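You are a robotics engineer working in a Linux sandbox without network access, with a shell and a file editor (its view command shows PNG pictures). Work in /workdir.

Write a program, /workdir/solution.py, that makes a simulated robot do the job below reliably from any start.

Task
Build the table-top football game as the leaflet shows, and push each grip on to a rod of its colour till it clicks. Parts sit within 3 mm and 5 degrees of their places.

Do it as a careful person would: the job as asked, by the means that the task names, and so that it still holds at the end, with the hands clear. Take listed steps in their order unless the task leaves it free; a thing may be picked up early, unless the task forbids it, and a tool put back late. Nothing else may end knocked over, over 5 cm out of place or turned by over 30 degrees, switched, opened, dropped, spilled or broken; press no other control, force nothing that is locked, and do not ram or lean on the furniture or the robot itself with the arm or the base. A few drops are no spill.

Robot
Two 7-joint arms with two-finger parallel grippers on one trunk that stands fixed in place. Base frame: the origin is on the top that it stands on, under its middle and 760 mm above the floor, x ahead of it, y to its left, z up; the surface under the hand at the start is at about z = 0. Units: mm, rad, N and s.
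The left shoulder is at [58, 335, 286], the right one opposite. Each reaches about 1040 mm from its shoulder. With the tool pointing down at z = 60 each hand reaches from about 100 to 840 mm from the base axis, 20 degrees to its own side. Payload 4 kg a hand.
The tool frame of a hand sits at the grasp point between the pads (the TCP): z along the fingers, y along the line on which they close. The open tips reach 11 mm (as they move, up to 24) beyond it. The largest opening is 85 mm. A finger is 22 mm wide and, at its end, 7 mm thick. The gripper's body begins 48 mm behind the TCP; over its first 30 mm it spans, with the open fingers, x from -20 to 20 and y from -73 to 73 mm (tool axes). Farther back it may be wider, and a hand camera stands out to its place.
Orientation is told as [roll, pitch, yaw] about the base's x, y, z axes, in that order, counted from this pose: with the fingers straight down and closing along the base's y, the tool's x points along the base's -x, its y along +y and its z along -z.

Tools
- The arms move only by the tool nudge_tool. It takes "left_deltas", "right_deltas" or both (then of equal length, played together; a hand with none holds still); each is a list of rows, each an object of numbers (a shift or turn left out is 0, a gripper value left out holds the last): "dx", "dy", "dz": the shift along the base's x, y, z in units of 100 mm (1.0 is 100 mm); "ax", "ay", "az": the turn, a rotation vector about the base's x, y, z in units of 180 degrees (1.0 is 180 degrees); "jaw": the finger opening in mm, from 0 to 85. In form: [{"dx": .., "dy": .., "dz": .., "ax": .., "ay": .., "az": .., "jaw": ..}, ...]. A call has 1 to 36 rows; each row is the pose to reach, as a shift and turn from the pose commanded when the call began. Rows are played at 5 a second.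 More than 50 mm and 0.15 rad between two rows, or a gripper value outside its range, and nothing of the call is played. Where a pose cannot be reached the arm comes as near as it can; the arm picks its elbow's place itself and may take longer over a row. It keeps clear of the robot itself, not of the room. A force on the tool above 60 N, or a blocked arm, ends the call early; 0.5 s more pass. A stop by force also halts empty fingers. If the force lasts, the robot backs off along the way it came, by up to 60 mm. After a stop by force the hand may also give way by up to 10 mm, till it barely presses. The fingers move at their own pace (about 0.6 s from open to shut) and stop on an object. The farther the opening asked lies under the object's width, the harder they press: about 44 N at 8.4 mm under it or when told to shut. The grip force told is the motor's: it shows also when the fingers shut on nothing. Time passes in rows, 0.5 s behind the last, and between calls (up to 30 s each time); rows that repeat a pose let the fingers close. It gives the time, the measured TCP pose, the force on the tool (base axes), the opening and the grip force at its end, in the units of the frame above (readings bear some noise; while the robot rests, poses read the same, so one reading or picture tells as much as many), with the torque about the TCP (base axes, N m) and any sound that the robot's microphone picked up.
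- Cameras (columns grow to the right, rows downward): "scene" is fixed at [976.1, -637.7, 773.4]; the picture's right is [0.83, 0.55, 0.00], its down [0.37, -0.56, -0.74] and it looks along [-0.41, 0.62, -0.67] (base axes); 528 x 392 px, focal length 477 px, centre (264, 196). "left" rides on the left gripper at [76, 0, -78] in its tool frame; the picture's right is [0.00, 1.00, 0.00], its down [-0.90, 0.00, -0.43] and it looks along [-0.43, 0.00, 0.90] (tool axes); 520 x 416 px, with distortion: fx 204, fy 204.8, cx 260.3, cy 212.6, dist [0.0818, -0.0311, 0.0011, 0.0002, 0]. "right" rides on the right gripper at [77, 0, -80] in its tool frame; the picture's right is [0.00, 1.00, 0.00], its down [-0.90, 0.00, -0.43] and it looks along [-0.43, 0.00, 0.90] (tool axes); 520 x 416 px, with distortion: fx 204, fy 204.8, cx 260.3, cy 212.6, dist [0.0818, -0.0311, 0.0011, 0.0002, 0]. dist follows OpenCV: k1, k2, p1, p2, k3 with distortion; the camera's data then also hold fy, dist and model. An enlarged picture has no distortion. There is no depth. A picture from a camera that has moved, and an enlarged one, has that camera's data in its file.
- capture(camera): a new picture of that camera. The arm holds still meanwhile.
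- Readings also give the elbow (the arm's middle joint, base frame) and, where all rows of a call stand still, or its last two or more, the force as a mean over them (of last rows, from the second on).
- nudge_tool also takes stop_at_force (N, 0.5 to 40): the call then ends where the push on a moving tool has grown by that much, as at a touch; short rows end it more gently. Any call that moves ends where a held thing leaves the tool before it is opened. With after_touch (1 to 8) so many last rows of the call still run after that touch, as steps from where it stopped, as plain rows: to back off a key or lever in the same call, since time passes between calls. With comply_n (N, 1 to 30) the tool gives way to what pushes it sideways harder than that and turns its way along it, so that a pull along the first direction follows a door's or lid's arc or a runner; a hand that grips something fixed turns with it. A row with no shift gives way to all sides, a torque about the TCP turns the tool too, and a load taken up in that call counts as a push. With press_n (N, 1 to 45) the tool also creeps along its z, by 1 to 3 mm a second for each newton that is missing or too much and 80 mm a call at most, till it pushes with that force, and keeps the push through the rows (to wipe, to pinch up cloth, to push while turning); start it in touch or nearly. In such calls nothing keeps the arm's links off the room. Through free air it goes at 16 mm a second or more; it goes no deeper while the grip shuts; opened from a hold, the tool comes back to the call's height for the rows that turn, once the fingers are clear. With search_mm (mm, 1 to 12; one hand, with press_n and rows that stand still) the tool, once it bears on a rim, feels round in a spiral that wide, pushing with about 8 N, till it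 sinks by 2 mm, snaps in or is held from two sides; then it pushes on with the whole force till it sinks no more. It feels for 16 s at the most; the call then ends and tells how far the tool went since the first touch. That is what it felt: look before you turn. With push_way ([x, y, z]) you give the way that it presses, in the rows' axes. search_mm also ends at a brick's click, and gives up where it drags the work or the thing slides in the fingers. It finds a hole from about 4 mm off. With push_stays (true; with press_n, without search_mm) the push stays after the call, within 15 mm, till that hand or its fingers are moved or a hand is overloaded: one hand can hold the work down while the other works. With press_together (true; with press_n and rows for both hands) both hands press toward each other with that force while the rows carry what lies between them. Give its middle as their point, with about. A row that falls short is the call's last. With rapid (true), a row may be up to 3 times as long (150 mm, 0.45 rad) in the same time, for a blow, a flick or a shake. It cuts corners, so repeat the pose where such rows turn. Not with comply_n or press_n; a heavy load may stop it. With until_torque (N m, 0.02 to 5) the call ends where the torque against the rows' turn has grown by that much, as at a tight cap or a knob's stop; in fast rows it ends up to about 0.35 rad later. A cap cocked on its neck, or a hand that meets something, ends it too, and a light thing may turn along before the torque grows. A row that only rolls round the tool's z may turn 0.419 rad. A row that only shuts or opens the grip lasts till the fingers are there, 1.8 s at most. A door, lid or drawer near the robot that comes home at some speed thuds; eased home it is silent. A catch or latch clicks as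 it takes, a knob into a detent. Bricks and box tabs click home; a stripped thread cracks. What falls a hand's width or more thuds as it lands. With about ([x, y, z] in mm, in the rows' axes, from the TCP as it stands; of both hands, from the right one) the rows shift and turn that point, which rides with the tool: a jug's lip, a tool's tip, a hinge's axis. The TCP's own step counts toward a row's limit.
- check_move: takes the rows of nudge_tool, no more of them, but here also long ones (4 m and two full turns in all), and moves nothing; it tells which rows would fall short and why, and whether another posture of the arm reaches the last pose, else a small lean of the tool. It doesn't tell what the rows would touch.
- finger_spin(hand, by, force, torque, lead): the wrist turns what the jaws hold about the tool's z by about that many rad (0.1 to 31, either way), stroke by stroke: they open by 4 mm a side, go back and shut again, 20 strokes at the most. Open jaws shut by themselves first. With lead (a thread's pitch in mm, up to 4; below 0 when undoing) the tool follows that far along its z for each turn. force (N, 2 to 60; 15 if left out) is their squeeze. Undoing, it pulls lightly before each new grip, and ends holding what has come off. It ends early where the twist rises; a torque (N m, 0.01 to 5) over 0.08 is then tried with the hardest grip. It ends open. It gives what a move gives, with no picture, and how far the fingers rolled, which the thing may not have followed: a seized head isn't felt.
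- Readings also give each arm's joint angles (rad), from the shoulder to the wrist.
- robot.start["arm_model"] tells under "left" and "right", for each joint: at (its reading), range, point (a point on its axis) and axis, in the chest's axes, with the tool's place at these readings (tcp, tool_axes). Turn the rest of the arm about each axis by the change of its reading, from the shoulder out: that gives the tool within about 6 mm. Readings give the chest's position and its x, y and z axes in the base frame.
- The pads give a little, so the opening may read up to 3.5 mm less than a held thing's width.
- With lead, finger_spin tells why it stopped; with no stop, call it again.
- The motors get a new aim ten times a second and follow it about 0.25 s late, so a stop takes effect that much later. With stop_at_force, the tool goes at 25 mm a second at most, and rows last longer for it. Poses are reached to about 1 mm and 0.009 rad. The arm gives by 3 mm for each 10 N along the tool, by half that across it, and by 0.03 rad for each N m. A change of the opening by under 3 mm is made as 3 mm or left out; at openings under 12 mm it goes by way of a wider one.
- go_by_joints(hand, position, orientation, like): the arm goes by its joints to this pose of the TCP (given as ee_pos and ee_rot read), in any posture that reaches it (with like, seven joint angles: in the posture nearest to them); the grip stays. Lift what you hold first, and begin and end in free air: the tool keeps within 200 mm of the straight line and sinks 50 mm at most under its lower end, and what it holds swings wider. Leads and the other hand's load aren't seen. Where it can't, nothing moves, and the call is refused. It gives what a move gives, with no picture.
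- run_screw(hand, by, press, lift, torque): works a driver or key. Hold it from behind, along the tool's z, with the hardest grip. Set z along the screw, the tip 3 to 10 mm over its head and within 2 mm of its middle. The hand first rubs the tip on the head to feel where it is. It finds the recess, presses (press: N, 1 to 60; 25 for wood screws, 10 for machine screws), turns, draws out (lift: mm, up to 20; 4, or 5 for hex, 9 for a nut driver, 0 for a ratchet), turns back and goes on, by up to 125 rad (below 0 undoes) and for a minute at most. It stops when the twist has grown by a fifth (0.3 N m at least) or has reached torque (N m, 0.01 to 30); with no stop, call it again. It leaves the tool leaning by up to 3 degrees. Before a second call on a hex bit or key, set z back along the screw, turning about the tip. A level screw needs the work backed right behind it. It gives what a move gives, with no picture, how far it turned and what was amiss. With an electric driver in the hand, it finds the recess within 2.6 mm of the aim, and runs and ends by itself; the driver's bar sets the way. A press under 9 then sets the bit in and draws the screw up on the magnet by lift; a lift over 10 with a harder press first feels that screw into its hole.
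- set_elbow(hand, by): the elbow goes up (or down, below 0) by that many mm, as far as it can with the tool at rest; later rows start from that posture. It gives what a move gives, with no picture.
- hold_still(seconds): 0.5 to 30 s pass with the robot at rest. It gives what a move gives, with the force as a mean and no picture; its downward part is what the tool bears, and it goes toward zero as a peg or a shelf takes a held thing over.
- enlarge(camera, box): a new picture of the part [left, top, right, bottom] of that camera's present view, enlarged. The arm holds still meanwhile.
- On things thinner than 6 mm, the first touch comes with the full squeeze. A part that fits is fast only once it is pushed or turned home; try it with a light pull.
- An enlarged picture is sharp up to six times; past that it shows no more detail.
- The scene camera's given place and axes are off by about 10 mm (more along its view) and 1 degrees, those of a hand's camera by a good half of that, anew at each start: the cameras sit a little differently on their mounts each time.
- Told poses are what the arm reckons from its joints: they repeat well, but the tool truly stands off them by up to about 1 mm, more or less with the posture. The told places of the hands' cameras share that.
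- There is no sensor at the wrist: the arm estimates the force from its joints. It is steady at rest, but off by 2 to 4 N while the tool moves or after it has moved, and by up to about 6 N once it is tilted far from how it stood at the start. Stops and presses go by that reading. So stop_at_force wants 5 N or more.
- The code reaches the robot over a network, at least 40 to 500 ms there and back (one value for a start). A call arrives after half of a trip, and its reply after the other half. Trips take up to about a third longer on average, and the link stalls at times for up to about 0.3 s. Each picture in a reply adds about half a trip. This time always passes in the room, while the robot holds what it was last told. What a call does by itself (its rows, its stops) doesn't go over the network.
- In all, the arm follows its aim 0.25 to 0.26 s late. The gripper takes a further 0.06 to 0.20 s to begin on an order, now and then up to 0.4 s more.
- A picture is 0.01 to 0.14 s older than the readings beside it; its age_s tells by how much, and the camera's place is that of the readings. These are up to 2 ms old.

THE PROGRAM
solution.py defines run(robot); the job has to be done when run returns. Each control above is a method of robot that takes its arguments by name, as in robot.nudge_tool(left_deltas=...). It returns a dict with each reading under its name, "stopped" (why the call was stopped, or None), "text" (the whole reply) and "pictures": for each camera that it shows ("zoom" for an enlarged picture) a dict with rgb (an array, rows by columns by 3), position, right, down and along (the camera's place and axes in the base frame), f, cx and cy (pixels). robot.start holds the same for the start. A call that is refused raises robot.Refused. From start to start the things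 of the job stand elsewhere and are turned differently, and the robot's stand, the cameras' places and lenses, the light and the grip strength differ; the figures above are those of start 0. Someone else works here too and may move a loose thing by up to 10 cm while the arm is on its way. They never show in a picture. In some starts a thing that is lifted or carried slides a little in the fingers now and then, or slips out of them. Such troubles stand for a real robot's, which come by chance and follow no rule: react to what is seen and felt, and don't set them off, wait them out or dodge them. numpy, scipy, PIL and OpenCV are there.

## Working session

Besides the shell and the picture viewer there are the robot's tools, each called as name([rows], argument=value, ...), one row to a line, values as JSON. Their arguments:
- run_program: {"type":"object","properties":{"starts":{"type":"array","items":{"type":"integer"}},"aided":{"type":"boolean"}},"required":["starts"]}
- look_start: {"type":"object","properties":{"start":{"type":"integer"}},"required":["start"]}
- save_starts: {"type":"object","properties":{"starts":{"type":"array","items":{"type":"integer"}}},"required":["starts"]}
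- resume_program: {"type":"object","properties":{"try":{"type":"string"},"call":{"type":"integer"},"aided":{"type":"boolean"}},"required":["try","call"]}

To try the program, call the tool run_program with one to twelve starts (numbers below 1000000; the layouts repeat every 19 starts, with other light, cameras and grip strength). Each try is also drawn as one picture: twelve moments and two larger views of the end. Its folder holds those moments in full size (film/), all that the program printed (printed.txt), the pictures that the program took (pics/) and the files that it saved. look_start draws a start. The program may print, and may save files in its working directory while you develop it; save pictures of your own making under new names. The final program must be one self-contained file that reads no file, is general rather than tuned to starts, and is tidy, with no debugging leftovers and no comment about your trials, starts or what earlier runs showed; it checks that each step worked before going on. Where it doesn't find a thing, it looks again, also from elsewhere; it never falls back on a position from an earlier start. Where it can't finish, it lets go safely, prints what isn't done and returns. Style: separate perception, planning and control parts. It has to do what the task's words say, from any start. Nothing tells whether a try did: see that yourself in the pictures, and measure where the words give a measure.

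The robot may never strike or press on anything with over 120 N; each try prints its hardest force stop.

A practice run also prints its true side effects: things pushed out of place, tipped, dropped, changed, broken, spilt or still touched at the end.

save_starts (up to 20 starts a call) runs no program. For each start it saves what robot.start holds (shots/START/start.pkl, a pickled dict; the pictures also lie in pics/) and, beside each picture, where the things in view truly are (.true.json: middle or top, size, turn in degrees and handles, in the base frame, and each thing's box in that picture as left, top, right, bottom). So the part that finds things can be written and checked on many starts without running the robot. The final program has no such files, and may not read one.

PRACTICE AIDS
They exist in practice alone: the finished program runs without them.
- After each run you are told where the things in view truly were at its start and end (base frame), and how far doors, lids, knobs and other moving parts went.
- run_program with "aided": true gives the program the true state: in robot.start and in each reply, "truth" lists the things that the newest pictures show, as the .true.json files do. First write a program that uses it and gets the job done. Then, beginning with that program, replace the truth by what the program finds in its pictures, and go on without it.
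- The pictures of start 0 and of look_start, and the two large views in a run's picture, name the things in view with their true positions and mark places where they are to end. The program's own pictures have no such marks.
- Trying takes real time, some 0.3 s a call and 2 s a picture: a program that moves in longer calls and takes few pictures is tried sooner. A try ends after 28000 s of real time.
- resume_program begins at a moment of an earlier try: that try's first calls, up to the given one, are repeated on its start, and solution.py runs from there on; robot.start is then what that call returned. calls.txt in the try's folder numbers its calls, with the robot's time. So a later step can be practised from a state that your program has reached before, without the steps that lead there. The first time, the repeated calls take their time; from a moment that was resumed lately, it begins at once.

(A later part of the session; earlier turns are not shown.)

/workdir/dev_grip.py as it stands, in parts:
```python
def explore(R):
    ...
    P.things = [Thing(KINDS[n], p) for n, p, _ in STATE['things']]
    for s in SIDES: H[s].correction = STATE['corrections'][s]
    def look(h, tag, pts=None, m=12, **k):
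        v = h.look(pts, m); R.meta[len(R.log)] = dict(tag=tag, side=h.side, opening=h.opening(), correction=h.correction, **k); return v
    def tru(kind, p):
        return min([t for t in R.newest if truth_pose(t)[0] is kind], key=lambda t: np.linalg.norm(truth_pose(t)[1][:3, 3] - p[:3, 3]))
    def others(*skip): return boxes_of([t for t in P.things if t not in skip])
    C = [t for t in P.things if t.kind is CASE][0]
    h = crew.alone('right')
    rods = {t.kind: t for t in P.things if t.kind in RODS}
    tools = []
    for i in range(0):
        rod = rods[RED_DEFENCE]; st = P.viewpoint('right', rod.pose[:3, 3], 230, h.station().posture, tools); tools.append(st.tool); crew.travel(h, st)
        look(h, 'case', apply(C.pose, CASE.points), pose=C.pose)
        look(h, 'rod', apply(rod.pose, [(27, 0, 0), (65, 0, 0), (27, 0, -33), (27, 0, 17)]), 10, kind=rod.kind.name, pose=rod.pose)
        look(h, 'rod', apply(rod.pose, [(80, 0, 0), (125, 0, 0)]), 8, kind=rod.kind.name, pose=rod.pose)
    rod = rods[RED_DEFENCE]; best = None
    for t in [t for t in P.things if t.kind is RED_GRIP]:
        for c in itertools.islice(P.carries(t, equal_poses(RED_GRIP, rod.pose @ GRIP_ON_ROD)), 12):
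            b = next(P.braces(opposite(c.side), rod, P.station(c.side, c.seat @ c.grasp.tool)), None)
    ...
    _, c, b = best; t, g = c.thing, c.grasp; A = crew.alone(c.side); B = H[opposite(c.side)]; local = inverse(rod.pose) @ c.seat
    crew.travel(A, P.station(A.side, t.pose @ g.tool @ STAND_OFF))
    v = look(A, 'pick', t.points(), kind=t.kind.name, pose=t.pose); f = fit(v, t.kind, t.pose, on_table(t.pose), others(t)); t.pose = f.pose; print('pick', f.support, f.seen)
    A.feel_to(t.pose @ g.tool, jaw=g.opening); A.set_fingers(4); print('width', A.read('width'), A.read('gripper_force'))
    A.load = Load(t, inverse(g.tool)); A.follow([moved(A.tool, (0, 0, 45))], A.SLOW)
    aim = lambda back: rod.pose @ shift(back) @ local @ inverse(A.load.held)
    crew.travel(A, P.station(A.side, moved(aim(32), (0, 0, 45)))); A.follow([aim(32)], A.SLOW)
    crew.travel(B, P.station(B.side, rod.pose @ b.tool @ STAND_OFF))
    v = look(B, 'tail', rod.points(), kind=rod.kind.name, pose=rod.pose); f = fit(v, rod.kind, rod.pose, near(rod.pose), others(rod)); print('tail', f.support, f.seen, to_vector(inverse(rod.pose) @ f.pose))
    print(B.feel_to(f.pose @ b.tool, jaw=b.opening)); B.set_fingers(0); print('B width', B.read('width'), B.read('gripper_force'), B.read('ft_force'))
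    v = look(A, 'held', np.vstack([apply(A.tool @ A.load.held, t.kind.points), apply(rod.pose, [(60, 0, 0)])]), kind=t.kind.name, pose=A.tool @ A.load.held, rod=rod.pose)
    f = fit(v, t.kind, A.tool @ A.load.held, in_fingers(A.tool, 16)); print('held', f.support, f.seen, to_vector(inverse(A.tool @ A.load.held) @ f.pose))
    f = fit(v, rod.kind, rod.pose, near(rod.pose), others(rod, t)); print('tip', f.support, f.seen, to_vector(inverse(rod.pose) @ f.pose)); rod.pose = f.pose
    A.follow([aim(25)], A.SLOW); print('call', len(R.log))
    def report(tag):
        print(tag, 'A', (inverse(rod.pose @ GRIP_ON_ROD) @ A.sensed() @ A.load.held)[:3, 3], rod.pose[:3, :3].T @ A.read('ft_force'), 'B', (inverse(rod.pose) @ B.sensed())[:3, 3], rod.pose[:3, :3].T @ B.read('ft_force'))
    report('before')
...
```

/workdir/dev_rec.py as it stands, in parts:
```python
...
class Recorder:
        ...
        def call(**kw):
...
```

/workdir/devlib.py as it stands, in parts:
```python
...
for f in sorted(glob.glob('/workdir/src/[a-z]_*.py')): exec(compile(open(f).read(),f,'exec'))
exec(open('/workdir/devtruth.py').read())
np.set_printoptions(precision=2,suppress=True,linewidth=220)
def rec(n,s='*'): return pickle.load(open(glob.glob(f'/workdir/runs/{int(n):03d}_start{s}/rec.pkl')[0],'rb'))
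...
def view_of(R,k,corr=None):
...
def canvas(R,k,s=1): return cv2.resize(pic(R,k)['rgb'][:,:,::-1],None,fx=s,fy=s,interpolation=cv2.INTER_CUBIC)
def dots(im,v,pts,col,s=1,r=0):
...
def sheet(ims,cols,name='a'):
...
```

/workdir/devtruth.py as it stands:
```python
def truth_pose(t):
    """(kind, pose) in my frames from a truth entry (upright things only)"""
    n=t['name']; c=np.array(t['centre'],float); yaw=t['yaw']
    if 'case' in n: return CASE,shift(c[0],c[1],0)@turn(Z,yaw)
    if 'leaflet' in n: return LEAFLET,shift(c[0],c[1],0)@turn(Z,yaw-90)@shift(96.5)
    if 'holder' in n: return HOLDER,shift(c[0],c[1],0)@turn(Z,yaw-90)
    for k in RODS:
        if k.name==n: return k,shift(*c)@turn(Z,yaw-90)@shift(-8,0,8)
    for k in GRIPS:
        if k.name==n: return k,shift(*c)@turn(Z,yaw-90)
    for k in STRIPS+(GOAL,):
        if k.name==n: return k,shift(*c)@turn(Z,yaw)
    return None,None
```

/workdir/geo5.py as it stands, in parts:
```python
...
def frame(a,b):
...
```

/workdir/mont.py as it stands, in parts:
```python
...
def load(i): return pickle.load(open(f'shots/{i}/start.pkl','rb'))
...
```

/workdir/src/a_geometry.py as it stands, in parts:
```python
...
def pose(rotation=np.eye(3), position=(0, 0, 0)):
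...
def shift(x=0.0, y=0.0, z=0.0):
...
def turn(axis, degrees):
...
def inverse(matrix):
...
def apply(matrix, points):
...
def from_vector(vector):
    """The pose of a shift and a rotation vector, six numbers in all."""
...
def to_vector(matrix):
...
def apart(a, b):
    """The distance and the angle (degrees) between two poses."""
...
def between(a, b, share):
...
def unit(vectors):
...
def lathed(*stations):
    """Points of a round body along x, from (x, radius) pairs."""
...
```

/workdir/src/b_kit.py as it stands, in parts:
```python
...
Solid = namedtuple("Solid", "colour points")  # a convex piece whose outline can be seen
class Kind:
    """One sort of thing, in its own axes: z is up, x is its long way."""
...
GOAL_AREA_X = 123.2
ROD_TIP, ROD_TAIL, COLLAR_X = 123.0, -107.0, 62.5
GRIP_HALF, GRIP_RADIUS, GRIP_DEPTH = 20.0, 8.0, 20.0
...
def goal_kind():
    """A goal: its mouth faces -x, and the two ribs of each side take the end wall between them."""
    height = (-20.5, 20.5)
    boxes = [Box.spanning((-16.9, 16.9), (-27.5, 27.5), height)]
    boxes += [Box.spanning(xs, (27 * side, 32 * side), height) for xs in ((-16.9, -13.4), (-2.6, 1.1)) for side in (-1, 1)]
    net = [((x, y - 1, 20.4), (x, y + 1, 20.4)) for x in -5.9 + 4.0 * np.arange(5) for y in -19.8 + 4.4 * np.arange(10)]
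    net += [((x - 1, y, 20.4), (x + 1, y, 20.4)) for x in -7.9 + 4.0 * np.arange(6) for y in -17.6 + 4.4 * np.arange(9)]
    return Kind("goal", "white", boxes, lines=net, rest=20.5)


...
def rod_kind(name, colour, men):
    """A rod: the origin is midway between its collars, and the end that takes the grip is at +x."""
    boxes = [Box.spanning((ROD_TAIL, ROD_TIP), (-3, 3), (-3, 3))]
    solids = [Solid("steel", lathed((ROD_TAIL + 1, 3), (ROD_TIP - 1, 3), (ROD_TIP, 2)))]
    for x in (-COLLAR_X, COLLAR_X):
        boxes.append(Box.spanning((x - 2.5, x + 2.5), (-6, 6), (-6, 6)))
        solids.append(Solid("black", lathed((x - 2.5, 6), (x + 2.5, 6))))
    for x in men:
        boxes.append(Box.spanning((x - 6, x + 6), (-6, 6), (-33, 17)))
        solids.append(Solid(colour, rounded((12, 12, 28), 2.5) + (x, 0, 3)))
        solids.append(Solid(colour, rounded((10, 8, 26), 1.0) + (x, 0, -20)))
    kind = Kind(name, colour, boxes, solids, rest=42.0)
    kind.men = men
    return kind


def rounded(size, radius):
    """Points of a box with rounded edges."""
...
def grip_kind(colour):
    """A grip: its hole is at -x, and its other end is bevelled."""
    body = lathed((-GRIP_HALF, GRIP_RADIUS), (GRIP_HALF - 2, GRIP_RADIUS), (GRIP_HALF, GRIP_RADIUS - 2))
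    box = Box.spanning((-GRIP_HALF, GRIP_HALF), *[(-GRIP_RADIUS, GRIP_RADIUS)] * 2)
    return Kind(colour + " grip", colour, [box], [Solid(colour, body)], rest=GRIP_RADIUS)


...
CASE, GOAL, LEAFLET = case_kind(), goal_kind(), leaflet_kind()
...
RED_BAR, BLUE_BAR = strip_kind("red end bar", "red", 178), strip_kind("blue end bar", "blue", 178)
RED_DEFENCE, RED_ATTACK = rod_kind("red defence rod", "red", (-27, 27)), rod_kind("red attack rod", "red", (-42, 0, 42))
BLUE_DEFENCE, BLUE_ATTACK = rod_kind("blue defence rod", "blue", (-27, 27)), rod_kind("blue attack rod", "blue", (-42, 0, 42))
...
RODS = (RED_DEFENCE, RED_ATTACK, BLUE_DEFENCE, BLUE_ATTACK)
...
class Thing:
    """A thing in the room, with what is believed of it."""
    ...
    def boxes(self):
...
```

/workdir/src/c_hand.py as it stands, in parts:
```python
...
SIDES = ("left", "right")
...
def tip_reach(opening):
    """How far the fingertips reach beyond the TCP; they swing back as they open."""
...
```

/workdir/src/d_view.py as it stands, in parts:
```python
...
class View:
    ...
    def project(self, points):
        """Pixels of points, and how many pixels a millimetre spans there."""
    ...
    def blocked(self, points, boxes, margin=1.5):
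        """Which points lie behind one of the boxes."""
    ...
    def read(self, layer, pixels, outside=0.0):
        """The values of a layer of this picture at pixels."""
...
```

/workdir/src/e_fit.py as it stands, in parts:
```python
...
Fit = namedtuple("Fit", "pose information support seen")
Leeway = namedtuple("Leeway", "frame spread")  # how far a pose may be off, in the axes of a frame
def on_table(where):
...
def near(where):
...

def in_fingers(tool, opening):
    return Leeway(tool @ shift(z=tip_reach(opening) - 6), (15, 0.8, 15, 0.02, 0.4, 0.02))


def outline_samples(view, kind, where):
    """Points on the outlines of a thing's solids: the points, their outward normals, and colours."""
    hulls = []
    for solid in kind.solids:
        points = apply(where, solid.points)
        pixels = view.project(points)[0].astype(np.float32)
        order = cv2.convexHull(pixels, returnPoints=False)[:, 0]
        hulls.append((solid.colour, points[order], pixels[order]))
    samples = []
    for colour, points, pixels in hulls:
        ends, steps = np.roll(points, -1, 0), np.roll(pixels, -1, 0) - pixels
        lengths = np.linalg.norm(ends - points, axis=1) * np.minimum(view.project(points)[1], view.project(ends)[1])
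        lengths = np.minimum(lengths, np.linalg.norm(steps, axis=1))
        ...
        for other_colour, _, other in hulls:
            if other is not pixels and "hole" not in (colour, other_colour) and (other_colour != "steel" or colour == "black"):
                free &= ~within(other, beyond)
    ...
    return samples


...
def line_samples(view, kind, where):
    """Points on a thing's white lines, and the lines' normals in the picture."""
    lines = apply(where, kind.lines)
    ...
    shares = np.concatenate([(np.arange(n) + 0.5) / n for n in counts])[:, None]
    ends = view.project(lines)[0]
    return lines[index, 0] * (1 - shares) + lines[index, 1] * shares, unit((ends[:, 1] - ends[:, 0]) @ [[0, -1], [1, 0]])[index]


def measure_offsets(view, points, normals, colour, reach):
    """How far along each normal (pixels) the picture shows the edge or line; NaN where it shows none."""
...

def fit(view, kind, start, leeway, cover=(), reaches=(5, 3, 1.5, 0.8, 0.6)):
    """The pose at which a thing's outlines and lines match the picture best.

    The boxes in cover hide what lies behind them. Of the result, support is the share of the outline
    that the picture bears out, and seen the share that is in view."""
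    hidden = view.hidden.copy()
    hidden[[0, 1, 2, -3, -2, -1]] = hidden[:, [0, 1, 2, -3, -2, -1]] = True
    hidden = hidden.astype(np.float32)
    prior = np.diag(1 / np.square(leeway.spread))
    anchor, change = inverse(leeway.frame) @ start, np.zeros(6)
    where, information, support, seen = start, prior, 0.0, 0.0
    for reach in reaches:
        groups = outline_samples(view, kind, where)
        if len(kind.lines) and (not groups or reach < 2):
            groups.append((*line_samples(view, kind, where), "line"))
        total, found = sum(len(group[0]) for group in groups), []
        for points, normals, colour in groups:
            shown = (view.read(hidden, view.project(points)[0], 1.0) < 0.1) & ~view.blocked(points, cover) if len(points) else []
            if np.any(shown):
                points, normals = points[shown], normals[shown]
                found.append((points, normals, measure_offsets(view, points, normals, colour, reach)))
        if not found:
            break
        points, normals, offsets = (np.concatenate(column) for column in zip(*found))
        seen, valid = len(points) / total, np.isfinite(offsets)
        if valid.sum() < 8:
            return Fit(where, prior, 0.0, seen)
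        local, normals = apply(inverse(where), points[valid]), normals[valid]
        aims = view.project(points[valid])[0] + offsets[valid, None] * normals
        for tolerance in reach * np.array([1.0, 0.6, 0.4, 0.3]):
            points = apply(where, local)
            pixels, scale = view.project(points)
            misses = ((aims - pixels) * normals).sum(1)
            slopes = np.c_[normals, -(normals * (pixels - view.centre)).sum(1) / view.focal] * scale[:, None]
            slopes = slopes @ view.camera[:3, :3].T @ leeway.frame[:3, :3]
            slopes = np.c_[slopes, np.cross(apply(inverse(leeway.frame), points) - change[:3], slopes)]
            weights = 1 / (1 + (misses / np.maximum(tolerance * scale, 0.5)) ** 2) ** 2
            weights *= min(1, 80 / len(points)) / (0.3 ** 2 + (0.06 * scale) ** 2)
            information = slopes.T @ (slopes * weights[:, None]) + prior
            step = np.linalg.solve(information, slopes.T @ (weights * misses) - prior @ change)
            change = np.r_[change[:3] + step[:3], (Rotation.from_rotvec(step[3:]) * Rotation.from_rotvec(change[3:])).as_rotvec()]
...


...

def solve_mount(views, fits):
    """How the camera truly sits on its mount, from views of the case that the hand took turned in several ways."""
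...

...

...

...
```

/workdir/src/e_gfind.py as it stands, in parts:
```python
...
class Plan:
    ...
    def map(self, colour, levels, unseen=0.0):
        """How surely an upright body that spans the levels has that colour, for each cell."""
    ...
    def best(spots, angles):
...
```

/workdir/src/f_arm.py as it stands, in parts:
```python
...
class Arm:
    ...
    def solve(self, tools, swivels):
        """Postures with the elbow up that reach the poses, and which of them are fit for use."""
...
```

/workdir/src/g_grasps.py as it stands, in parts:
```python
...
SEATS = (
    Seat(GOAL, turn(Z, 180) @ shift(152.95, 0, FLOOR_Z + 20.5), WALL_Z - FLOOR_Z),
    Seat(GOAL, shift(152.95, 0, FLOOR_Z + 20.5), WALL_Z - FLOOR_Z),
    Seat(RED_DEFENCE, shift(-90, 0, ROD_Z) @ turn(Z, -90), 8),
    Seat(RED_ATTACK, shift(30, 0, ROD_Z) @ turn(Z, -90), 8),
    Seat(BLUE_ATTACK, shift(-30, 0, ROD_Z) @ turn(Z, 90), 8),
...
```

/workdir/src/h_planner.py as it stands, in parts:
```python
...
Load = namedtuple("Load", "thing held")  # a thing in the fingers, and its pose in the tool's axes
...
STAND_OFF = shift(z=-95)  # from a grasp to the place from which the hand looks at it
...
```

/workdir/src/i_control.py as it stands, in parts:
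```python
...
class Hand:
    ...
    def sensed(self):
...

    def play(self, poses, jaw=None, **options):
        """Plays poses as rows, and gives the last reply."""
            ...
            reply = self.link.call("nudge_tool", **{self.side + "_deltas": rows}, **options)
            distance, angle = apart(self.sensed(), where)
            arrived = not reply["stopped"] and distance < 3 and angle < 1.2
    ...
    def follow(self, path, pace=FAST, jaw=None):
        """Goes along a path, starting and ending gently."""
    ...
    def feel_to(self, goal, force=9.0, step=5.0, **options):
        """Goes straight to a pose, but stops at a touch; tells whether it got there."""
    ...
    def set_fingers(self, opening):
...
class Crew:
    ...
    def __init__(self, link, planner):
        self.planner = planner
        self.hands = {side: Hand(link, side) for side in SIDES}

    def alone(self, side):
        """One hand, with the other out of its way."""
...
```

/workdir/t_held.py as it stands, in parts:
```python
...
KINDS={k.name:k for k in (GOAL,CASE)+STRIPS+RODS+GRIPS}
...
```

View /workdir/v/a.png

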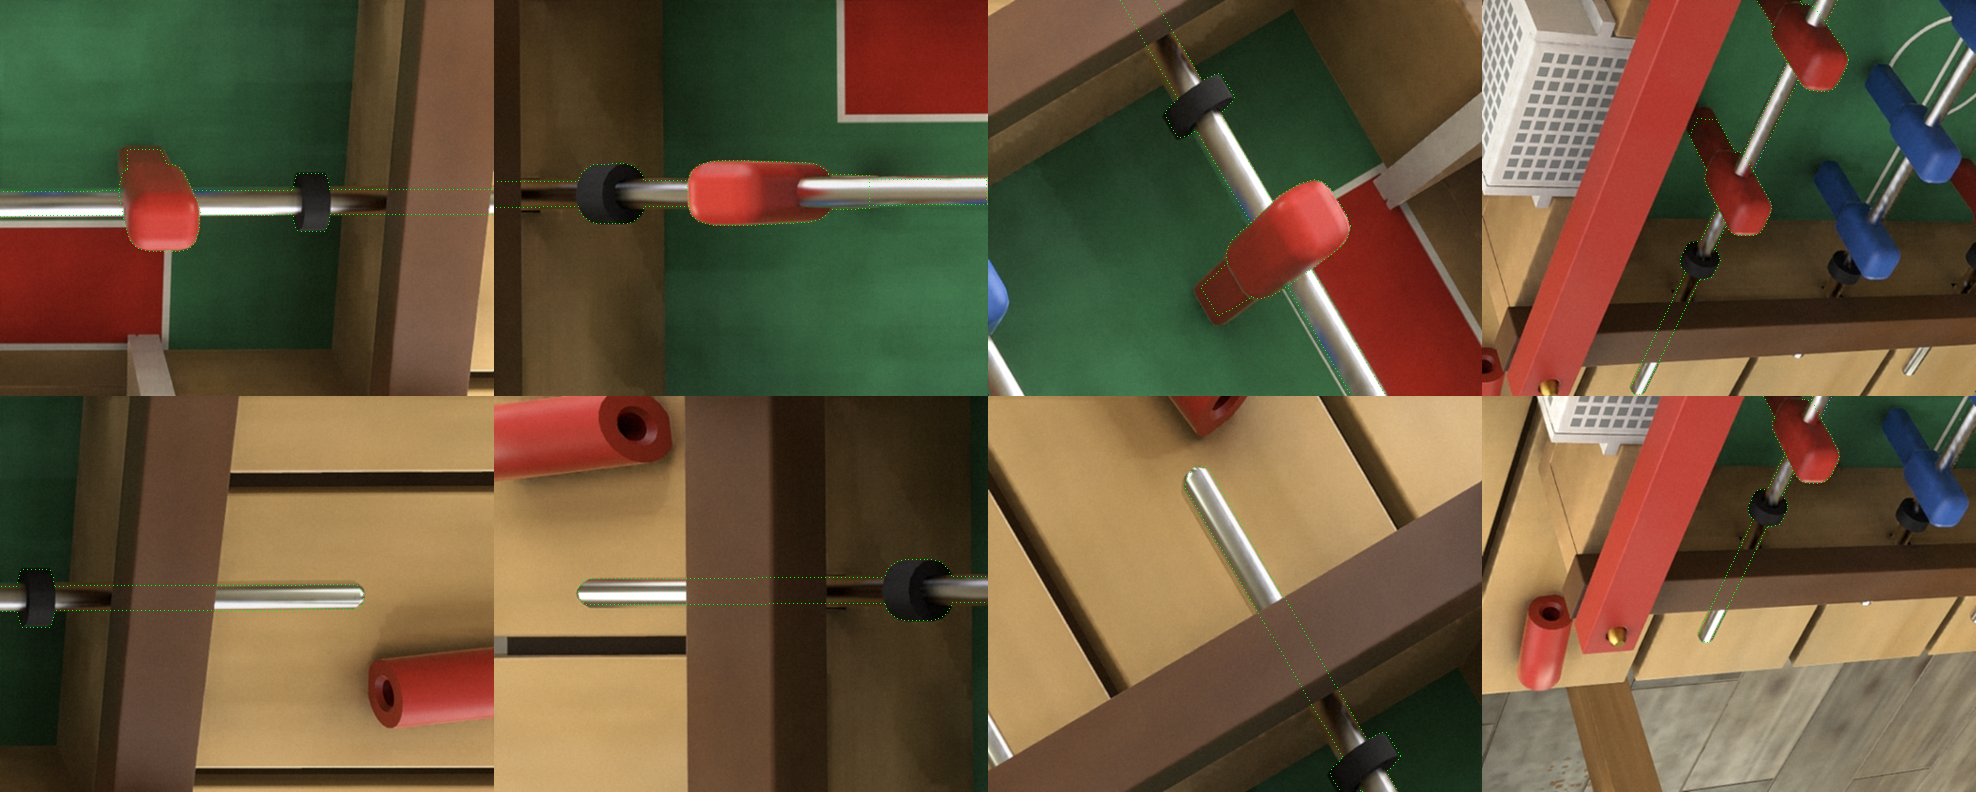

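```bash
cd /workdir && python3 - <<'E'
exec(open('devlib.py').read())
R=rec(15)
for k in list(range(16,29,2))+[28,30]:
    n,kw,r=R['log'][k-1]
    print(k,n,*[np.array(r[s+'_'+a])*m for s in('right','left') for a,m in(('ee_pos',1),('ee_rot',57.3),('ft_force',1))],np.array(r['right_torque']))
r0,r1=R['log'][15][2],R['log'][27][2]
for s in SIDES: print(np.array(r0[s+'_joint angles']),(np.array(r1[s+'_joint angles'])-r0[s+'_joint angles'])*57.3)
ims=[canvas(R,k,1.2) for k,m in R['meta'].items() if isinstance(k,int)]
sheet(ims,3)
E
```

```text
16 nudge_tool [676.4 -65.   63.2] [0.06 0.57 0.29] [1.  0.5 1.6] [422.5 -65.4  60.7] [ 0.17  0.23 -0.17] [-0.8 -0.3 -0.3] [-0.01  0.03  0.13]
18 nudge_tool [669.4 -65.3  63.5] [0.06 0.52 0.23] [ 3.3  0.5 -0.3] [422.  -65.4  60.7] [ 0.17  0.23 -0.17] [-2.   0.3  0.1] [ 0.16  0.04 -0.09]
20 nudge_tool [666.1 -65.1  63.8] [0.17 0.06 0.11] [9.6 1.1 0. ] [419.2 -65.6  60.6] [ 0.17  0.29 -0.17] [-5.8  1.1  1.5] [ 0.12  0.13 -0.01]
22 nudge_tool [662.9 -65.9  65.7] [ 0.63 -0.52  0.23] [13.2  2.4 -0.7] [416.2 -65.6  60.4] [ 0.11  0.4  -0.29] [-9.2  2.5  2.3] [ 0.13 -0.08 -0.09]
24 nudge_tool [660.  -66.7  66.8] [ 0.57 -0.97  0.  ] [18.3  2.4 -0.7] [413.6 -65.9  60.3] [ 0.11  0.69 -0.4 ] [-13.4   2.6   3.6] [ 0.14  0.03 -0.11]
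26 nudge_tool [658.2 -68.6  68.4] [ 0.63 -1.49 -0.11] [23.4  1.9 -0.4] [412.  -66.   60.1] [ 0.23  0.92 -0.63] [-16.1   2.8   3.3] [ 0.06 -0.13 -0.19]
28 nudge_tool [655.3 -70.5  70.1] [ 0.57 -2.01 -0.29] [28.4  0.6 -0.3] [409.5 -66.   59.8] [ 0.23  1.09 -0.8 ] [-19.8   3.3   4.6] [ 0.09 -0.34 -0.12]
28 nudge_tool [655.3 -70.5  70.1] [ 0.57 -2.01 -0.29] [28.4  0.6 -0.3] [409.5 -66.   59.8] [ 0.23  1.09 -0.8 ] [-19.8   3.3   4.6] [ 0.09 -0.34 -0.12]
30 nudge_tool [647.3 -68.3  65.5] [ 0.4  -0.8   0.17] [14.9  0.2 -0.2] [414.1 -65.6  60.4] [-0.11  0.69 -0.23] [-12.9   2.3   3.2] [-0.01 -0.15 -0.07]
[ 0.66  0.83 -0.3   1.49  0.28  0.87  2.1 ] [ 0.29 -0.29 -0.46  1.09 -0.29 -0.06  0.  ]
[ 0.29  1.14 -0.36  0.78  0.34  1.28  2.6 ] [-0.8  -6.02  0.92 12.61 -0.11 -8.82 -3.09]
```

View /workdir/v/a.png

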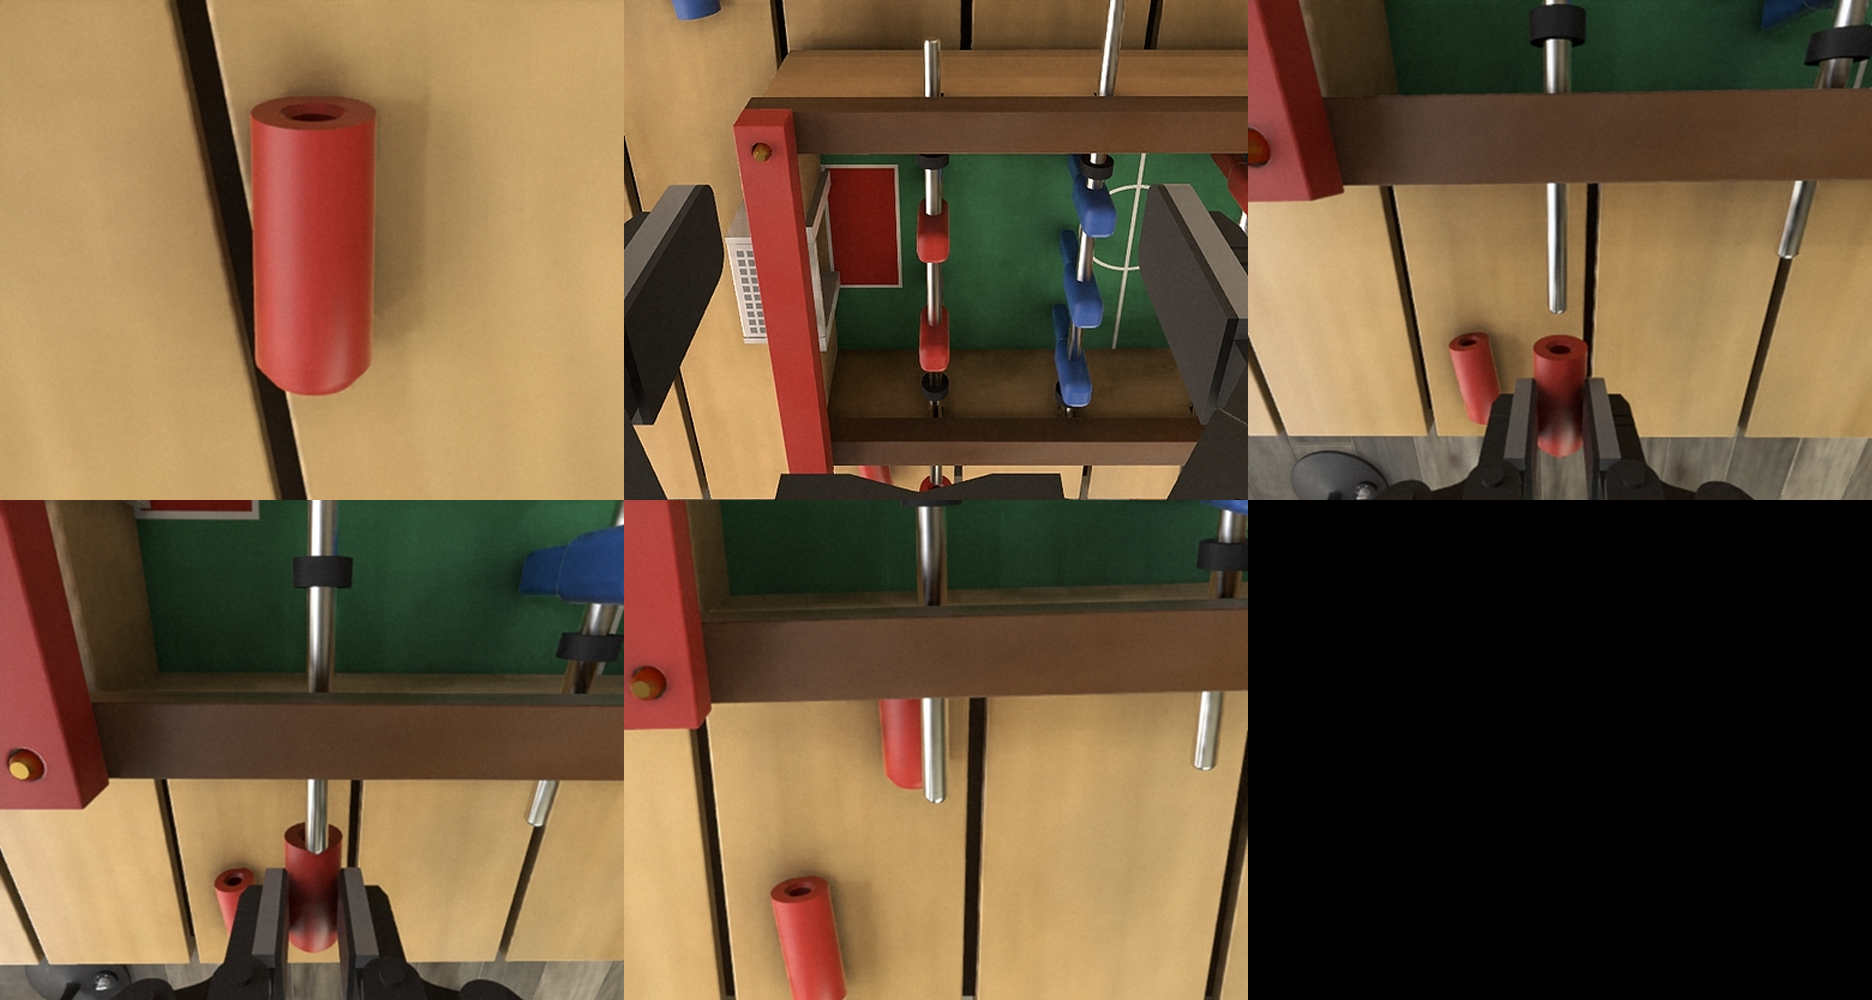

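```bash
cd /workdir && python3 - <<'E'
p='src/b_kit.py'; s=open(p).read()
s=s.replace("ROD_TIP, ROD_TAIL, COLLAR_X = 123.0, -107.0, 62.5","ROD_TIP, ROD_TAIL, COLLAR_X = 125.0, -105.0, 59.5")
s=s.replace('lathed((ROD_TAIL + 1, 3), (ROD_TIP - 1, 3), (ROD_TIP, 2))','lathed((ROD_TAIL, 1.8), (ROD_TAIL + 1, 2.7), (ROD_TIP - 1, 2.7), (ROD_TIP, 1.8))')
s=s.replace("(x - 6, x + 6), (-6, 6), (-33, 17)","(x - 7, x + 7), (-6, 6), (-34, 16)")
s=s.replace("rounded((12, 12, 28), 2.5) + (x, 0, 3)","rounded((14, 12, 28), 3.8) + (x, 0, 2)")
s=s.replace("rounded((10, 8, 26), 1.0) + (x, 0, -20)","rounded((10, 8, 26), 1.5) + (x, 0, -21)")
s=s.replace("rest=42.0","rest=43.0").replace("(-27, 27)),","(-28, 28)),")
s=s.replace('''    return Kind(colour + " grip", colour, [box], [Solid(colour, body)], rest=GRIP_RADIUS)''','''    return Kind(colour + " grip", colour, [box], [Solid(colour, body)], rest=GRIP_RADIUS)''')
open(p,'w').write(s)
p='devtruth.py'; s=open(p).read(); s=s.replace("shift(-8,0,8)","shift(-10,0,9)"); open(p,'w').write(s)
p='src/e_fit.py'; s=open(p).read()
old=s[s.index("def fit(view"):s.index("def solve_mount")]
new='''def fit(view, kind, start, leeway, cover=(), reaches=(5, 3, 1.5, 0.8, 0.6)):
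    """The pose at which a thing's outlines and lines match the picture best.

    The boxes in cover hide what lies behind them. Of the result, support is the share of the outline
    that the picture bears out, and seen the share that is in view."""
    hidden = view.hidden.astype(np.float32)
    hidden[[0, 1, 2, -3, -2, -1]] = hidden[:, [0, 1, 2, -3, -2, -1]] = 1
    prior = np.diag(1 / np.square(leeway.spread))
    anchor, change = inverse(leeway.frame) @ start, np.zeros(6)
    where, information, support, seen = start, prior, 0.0, 0.0
    for reach in reaches:
        groups = outline_samples(view, kind, where)
        if len(kind.lines) and (not groups or reach < 2):
            groups.append((*line_samples(view, kind, where), "line"))
        total, found = sum(len(group[0]) for group in groups), []
        for points, normals, colour in groups:
            shown = (view.read(hidden, view.project(points)[0], 1.0) < 0.1) & ~view.blocked(points, cover) if len(points) else []
            if np.any(shown):
                points, normals = points[shown], normals[shown]
                found.append((points, normals, measure_offsets(view, points, normals, colour, reach), np.full(len(points), colour)))
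        if not found:
            break
        points, normals, offsets, colours = (np.concatenate(column) for column in zip(*found))
        seen, valid = len(points) / total, np.isfinite(offsets)
        if valid.sum() < 8:
            return Fit(where, prior, 0.0, seen)
        local, normals, on_line = apply(inverse(where), points[valid]), normals[valid], colours[valid] == "line"
        aims = view.project(points[valid])[0] + offsets[valid, None] * normals
        # Neighbouring points err alike, so that many of them count for a few only.
        shares = np.where(on_line, 80 / max(on_line.sum(), 80), 16 / max((~on_line).sum(), 32))
        errors = np.select([on_line, colours[valid] == "steel"], [0.06, 0.3], 0.15)
        for tolerance in reach * np.array([1.0, 0.6, 0.4, 0.3]):
            points = apply(where, local)
            pixels, scale = view.project(points)
            misses = ((aims - pixels) * normals).sum(1)
            slopes = np.c_[normals, -(normals * (pixels - view.centre)).sum(1) / view.focal] * scale[:, None]
            slopes = slopes @ view.camera[:3, :3].T @ leeway.frame[:3, :3]
            slopes = np.c_[slopes, np.cross(apply(inverse(leeway.frame), points) - change[:3], slopes)]
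            weights = shares / (0.3 ** 2 + (errors * scale) ** 2) / (1 + (misses / np.maximum(np.maximum(tolerance, 2 * errors) * scale, 0.5)) ** 2) ** 2
            information = slopes.T @ (slopes * weights[:, None]) + prior
            step = np.linalg.solve(information, slopes.T @ (weights * misses) - prior @ change)
            change = np.r_[change[:3] + step[:3], (Rotation.from_rotvec(step[3:]) * Rotation.from_rotvec(change[3:])).as_rotvec()]
            where = leeway.frame @ from_vector(change) @ anchor
        support = np.sum(np.abs(misses) < np.maximum(np.maximum(0.4, 2 * errors) * scale, 1.0)) / len(valid)
    return Fit(where, information, support, seen)


'''
s=s.replace(old,new)
s=s.replace('''    """Points on a thing's white lines, and the lines' normals in the picture."""''','''    """Points on the white lines that a thing shows, and the lines' normals in the picture."""''')
s=s.replace('''    ends = view.project(lines)[0]
    return lines[index, 0] * (1 - shares) + lines[index, 1] * shares, unit((ends[:, 1] - ends[:, 0]) @ [[0, -1], [1, 0]])[index]
''','''    points, ends = lines[index, 0] * (1 - shares) + lines[index, 1] * shares, view.project(lines)[0][index]
    shown = ~view.blocked(points, Thing(kind, where).boxes())
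    return points[shown], unit((ends[shown, 1] - ends[shown, 0]) @ [[0, -1], [1, 0]])
''')
s=s.replace('''def in_fingers(tool, opening):
    return Leeway(tool @ shift(z=tip_reach(opening) - 6), (15, 0.8, 15, 0.02, 0.4, 0.02))''','''def in_fingers(tool, opening, slide):
    return Leeway(tool @ shift(z=tip_reach(opening) - 6), (slide, 0.8, slide, 0.015, slide / 50, 0.015))''')
open(p,'w').write(s)
E
cat > t_goal.py <<'E'
exec(open('t_held.py').read().split("if __name__")[0])
R=rec(12); ks=[k for k,m in R['meta'].items() if isinstance(k,int) and m['tag']=='held']
for k in ks[:2]:
    v=view_of(R,k); p=R['meta'][k]['pose']; f=fit(v,GOAL,p,in_fingers(v.tool,55,0.8),(),(2,1.5,0.8,0.6)); print(f.support,f.seen,to_vector(inverse(p)@f.pose))
    g=v.image.min(2); dark=(g<0.85*cv2.blur(g,(31,31))).astype(np.uint8); n,_,st,c=cv2.connectedComponentsWithStats(dark)
    c=c[(st[:,4]>40)&(st[:,4]<300)&(st[:,2]<24)&(st[:,3]<20)]
    eye=apply(inverse(f.pose),v.camera[:3,3]); rays=np.c_[(c-v.centre)/v.focal,np.ones(len(c))]@(inverse(f.pose)@v.camera)[:3,:3].T
    B=eye+rays*((16.9-eye[0])/rays[:,:1]); B=B[(np.abs(B[:,2])<20)&(np.abs(B[:,1])<24)]; print('back z',np.sort(B[:,2])[4::10],'y',np.sort(B[:,1])[3::6])
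    B=eye+rays*((20.4-eye[2])/rays[:,2:]); B=B[(np.abs(B[:,0])<16)&(np.abs(B[:,1])<24)]; print('roof x',np.sort(B[:,0])[4::10],'y',np.sort(B[:,1])[3::6])
for tag in ('pick','seated'):
  for k,m in R['meta'].items():
    if isinstance(k,int) and m['tag']==tag and 'attack' in m['kind']:
        v=view_of(R,k); out=[]
        for d in (38,39,40,41,42,43,44):
            K=rod_kind('a',KINDS[m['kind']].colour,(-d,0,d)); p=m['pose']@shift(-2,0,tag=='pick'); f=fit(v,K,p,on_table(p)); out.append('%d:%.2f'%(d,f.support))
        print(tag,out)
E
python3 t_goal.py
```

```text
0.7620689655172413 0.7038834951456311 [-1.86 -0.56 -0.3  -0.   -0.    0.  ]
back z [-14.8  -10.06  -4.84   0.31   5.41  10.64] y [-19.87 -15.44 -11.01  -6.61  -2.19   2.23   6.64  11.05  15.47  19.92]
roof x [-7.99 -3.95  0.09  4.13  8.07 12.19] y [-19.81 -15.36 -11.    -6.59  -2.2    2.2    6.6   11.    15.39  19.81]
0.7310344827586207 0.7038834951456311 [ 0.38  0.4   0.36 -0.    0.   -0.01]
back z [-15.16 -10.04  -4.92   0.3    5.41  10.6 ] y [-19.88 -15.44 -11.03  -6.63  -2.21   2.19   6.64  11.04  15.46  19.9 ]
roof x [-7.99 -3.91  0.1   4.1   8.13 12.17] y [-19.83 -15.39 -10.98  -6.6   -2.22   2.2    6.6   11.    15.4   19.82]
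pick ['38:0.59', '39:0.62', '40:0.61', '41:0.61', '42:0.64', '43:0.65', '44:0.70']
pick ['38:0.56', '39:0.54', '40:0.55', '41:0.55', '42:0.55', '43:0.59', '44:0.62']
seated ['38:0.54', '39:0.56', '40:0.57', '41:0.56', '42:0.57', '43:0.58', '44:0.61']
seated ['38:0.60', '39:0.59', '40:0.61', '41:0.62', '42:0.63', '43:0.65', '44:0.70']
```

```bash
cd /workdir && python3 - <<'E'
p='src/b_kit.py'; s=open(p).read()
old=s[s.index("    net = [((x, y - 1"):s.index("    return Kind(\"goal\"")]
new='''    net = []  # the threads between the meshes of the roof and of the back
    for first, along in (((-8.0, 0, 20.4), 4.03 * X), ((16.9, 0, -15.1), 5.13 * Z)):
        for row, column in itertools.product(range(6), range(10)):
            mesh = first + row * along + 4.41 * (column - 4.5) * Y
            net += [(mesh + along / 2 - Y, mesh + along / 2 + Y)] * (row < 5)
            net += [(mesh + 2.205 * Y - unit(along), mesh + 2.205 * Y + unit(along))] * (column < 9)
'''
s=s.replace(old,new); open(p,'w').write(s)
E
cat > t_goal.py <<'E'
exec(open('t_held.py').read().split("if __name__")[0])
R=rec(12); ims=[]
for k,m in R['meta'].items():
    if isinstance(k,int) and m['tag']=='held' and m['kind']=='goal':
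        v=view_of(R,k); p=m['pose']
        for sl in (0.8,15):
            f=fit(v,GOAL,p,in_fingers(v.tool,55,sl),(),(2,1.5,0.8,0.6) if sl<1 else (5,3,1.5,.8,.6)); print(f.support,f.seen,to_vector(inverse(p)@f.pose)*[1,1,1,57,57,57])
for tag in ('pick','seated'):
  for k,m in R['meta'].items():
    if isinstance(k,int) and m['tag']==tag and 'attack' in m['kind']:
        v=view_of(R,k); out=[]
        for d in (43,44,45,46,47,48):
            K=rod_kind('a',KINDS[m['kind']].colour,(-d,0,d)); p=m['pose']@shift(-2,0,tag=='pick'); f=fit(v,K,p,on_table(p)); out.append('%d:%.2f'%(d,f.support))
        print(tag,out); K=rod_kind('a',KINDS[m['kind']].colour,(-45,0,45)); f=fit(v,K,p,on_table(p))
        im=canvas(R,k,1.9)
        for pts,nr,col in outline_samples(v,K,f.pose):
            if len(pts):
                o=measure_offsets(v,pts,nr,col,0.6); dots(im,v,pts[np.isfinite(o)],(0,255,0),1.9,1); dots(im,v,pts[~np.isfinite(o)],(255,0,255),1.9,1)
        ims.append(im[:,300:700])
sheet(ims,4)
E
python3 t_goal.py
```

```text
0.818639798488665 0.7693798449612403 [-1.92 -0.55 -0.46 -0.23 -0.44  0.2 ]
0.8161209068010076 0.7693798449612403 [-1.94 -0.55 -0.48 -0.23 -0.45  0.2 ]
0.8020304568527918 0.7635658914728682 [ 0.33  0.42  0.2  -0.14  0.02 -0.36]
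0.8020304568527918 0.7635658914728682 [ 0.34  0.41  0.2  -0.14  0.02 -0.36]
pick ['43:0.65', '44:0.70', '45:0.65', '46:0.63', '47:0.59', '48:0.59']
pick ['43:0.59', '44:0.62', '45:0.60', '46:0.59', '47:0.57', '48:0.55']
seated ['43:0.58', '44:0.61', '45:0.59', '46:0.58', '47:0.58', '48:0.56']
seated ['43:0.65', '44:0.70', '45:0.64', '46:0.61', '47:0.60', '48:0.59']
```

View /workdir/v/a.png

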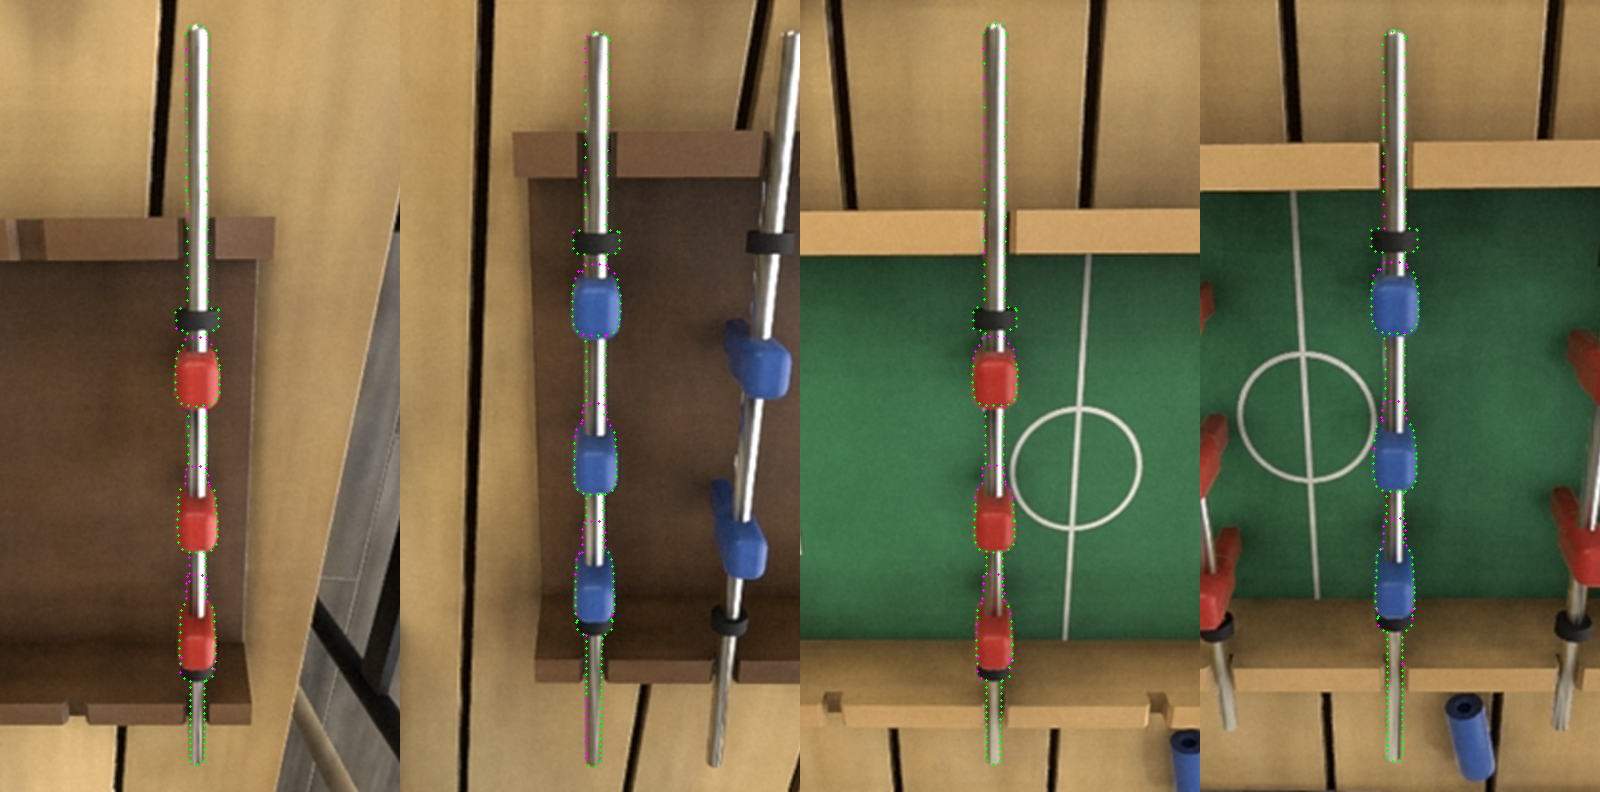

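```bash
cd /workdir && sed -i 's/(-42, 0, 42)/(-44, 0, 44)/g' src/b_kit.py && python3 - <<'E'
p='src/e_fit.py'; s=open(p).read()
s=s.replace(''' and (other_colour != "steel" or colour == "black"):''',''':''')
s=s.replace('''def in_fingers(''','''def in_notches(where):
    return Leeway(where, (8, 0.4, 0.25, 0.3, 0.001, 0.003))


def in_fingers(''')
open(p,'w').write(s)
p='src/e_gfind.py'; s=open(p).read(); open(p,'w').write(s)
p='src/i_control.py'; s=open(p).read()
old=s[s.index("    def play(self"):s.index("            distance, angle = apart(self.sensed(), where)")]
new='''    def row(self, where):
        """The row of a move that takes the tool to a pose."""
        spin = Rotation.from_matrix(where[:3, :3] @ self.tool[:3, :3].T).as_rotvec() / np.pi
        return dict(zip(("dx", "dy", "dz", "ax", "ay", "az"), map(float, np.r_[(where - self.tool)[:3, 3] / 100, spin])))

    def play(self, poses, jaw=None, **options):
        """Plays poses as rows, and gives the last reply."""
        for first in range(0, len(poses), 24):
            rows = [self.row(where) | ({} if jaw is None else {"jaw": float(jaw)}) for where in poses[first:first + 24]]
            where = poses[first:first + 24][-1]
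            reply = self.link.call("nudge_tool", **{self.side + "_deltas": rows}, **options)
'''
s=s.replace(old,new)
s=s.replace('''        self.planner = planner
        self.hands =''','''        self.link, self.planner = link, planner
        self.hands =''')
s=s.rstrip('\n')+'''

    def move_both(self, aims, rows=1):
        """Takes both hands to poses nearby at once."""
        deltas = {hand.side + "_deltas": [hand.row(between(hand.tool, aim, (row + 1) / rows)) for row in range(rows)] for hand, aim in aims.items()}
        reply = self.link.call("nudge_tool", **deltas)
        for hand, aim in aims.items():
            hand.tool = hand.sensed() if reply["stopped"] else aim
        return reply

    def press_home(self, pusher, holder, way, limit):
        """One hand pushes along a way and the other holds against it, till it clicks; tells whether it did.

        The arms bend under the load, so each step aims further by as much as the hands have given way."""
        wanted = {hand: hand.sensed() for hand in (pusher, holder)}
        unloaded, clicked = pusher.read("ft_force"), False
        for _ in range(40):
            aims = {}
            for hand, where in wanted.items():
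                offset = (where - hand.sensed())[:3, 3]
                if hand is pusher:
                    offset += way * (3 - offset @ way)
                aims[hand] = pose(where[:3, :3] @ hand.sensed()[:3, :3].T @ hand.tool[:3, :3], hand.tool[:3, 3] + offset)
            reply = self.move_both(aims)
            clicked = "click" in reply["text"]
            print('  push', *[v for h in wanted for v in ((h.sensed() - wanted[h])[:3, 3], h.read("ft_force"))], '%.2f' % apart(pusher.sensed(), wanted[pusher])[1])  # DEV
            if clicked or reply["stopped"] or (unloaded - pusher.read("ft_force")) @ way > limit:
                break
        self.move_both({hand: hand.sensed() for hand in wanted}, rows=4)
        return clicked


'''
open(p,'w').write(s)
p='dev_grip.py'; s=open(p).read()
s=s[:s.index("    v = look(B, 'tail'")]
s=s.replace("    h = crew.alone('right')\n","    h = crew.alone('right')\n    for t in P.things:\n        if t.kind in RODS: t.pose = t.pose @ shift(-1.5)\n")
s+='''    seat = SEATS[2]
    def see_rod(h, pts):
        v = look(h, 'case', apply(C.pose, CASE.lines.reshape(-1, 3)), pose=C.pose); f = fit(v, CASE, C.pose, near(C.pose), others(C)); C.pose = f.pose; print('case', f.support, f.seen, f.pose[:3, 3])
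        p = C.pose @ seat.pose; p = p @ shift((inverse(p) @ rod.pose)[0, 3])
        v = look(h, 'rod', pts, 6, kind=rod.kind.name, pose=p); f = fit(v, rod.kind, p, in_notches(p), others(rod)); print('rod', f.support, f.seen, to_vector(inverse(C.pose @ seat.pose) @ f.pose) * [1, 1, 1, 57, 57, 57])
        rod.pose = f.pose @ turn(X, -np.degrees(to_vector(inverse(p) @ f.pose)[3])); return v
    see_rod(B, rod.points())
    print(B.feel_to(rod.pose @ b.tool, jaw=b.opening)); B.set_fingers(0); print('B width', B.read('width'), B.read('gripper_force'), B.read('ft_force'))
    t.pose = A.tool @ A.load.held
    v = see_rod(A, np.vstack([t.points(), apply(rod.pose, [(52, 0, 0)])]))
    v = look(A, 'held', t.points(), 4, kind=t.kind.name, pose=t.pose)
    f = fit(v, t.kind, A.tool @ A.load.held, in_fingers(A.tool, 16, 0.8), (), (2, 1, 0.6, 0.5)); print('held', f.support, f.seen, to_vector(inverse(A.tool @ A.load.held) @ f.pose) * [1, 1, 1, 57, 57, 57])
    A.load = Load(t, inverse(A.tool) @ f.pose)
    A.follow([aim(23)], A.SLOW); print('call', len(R.log))
    print(crew.press_home(A, B, -rod.pose[:3, 0], 46))
    print(A.read('ft_force'), B.read('ft_force'))
    look(A, 'pushed', np.vstack([apply(A.tool @ A.load.held, t.kind.points), apply(rod.pose, [(60, 0, 0)])]))
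    B.set_fingers(20); A.set_fingers(26); A.load = None; A.follow([A.tool @ STAND_OFF]); A.set_fingers(85)
    look(A, 'pushed', apply(rod.pose, [(60, 0, 0), (150, 0, 0)]), 15, rod=rod.pose); B.follow([B.tool @ STAND_OFF])
'''
open(p,'w').write(s)
E
./build.sh devtruth.py dev_rec.py dev_state.py dev_grip.py
```

```text
1355 solution.py
```

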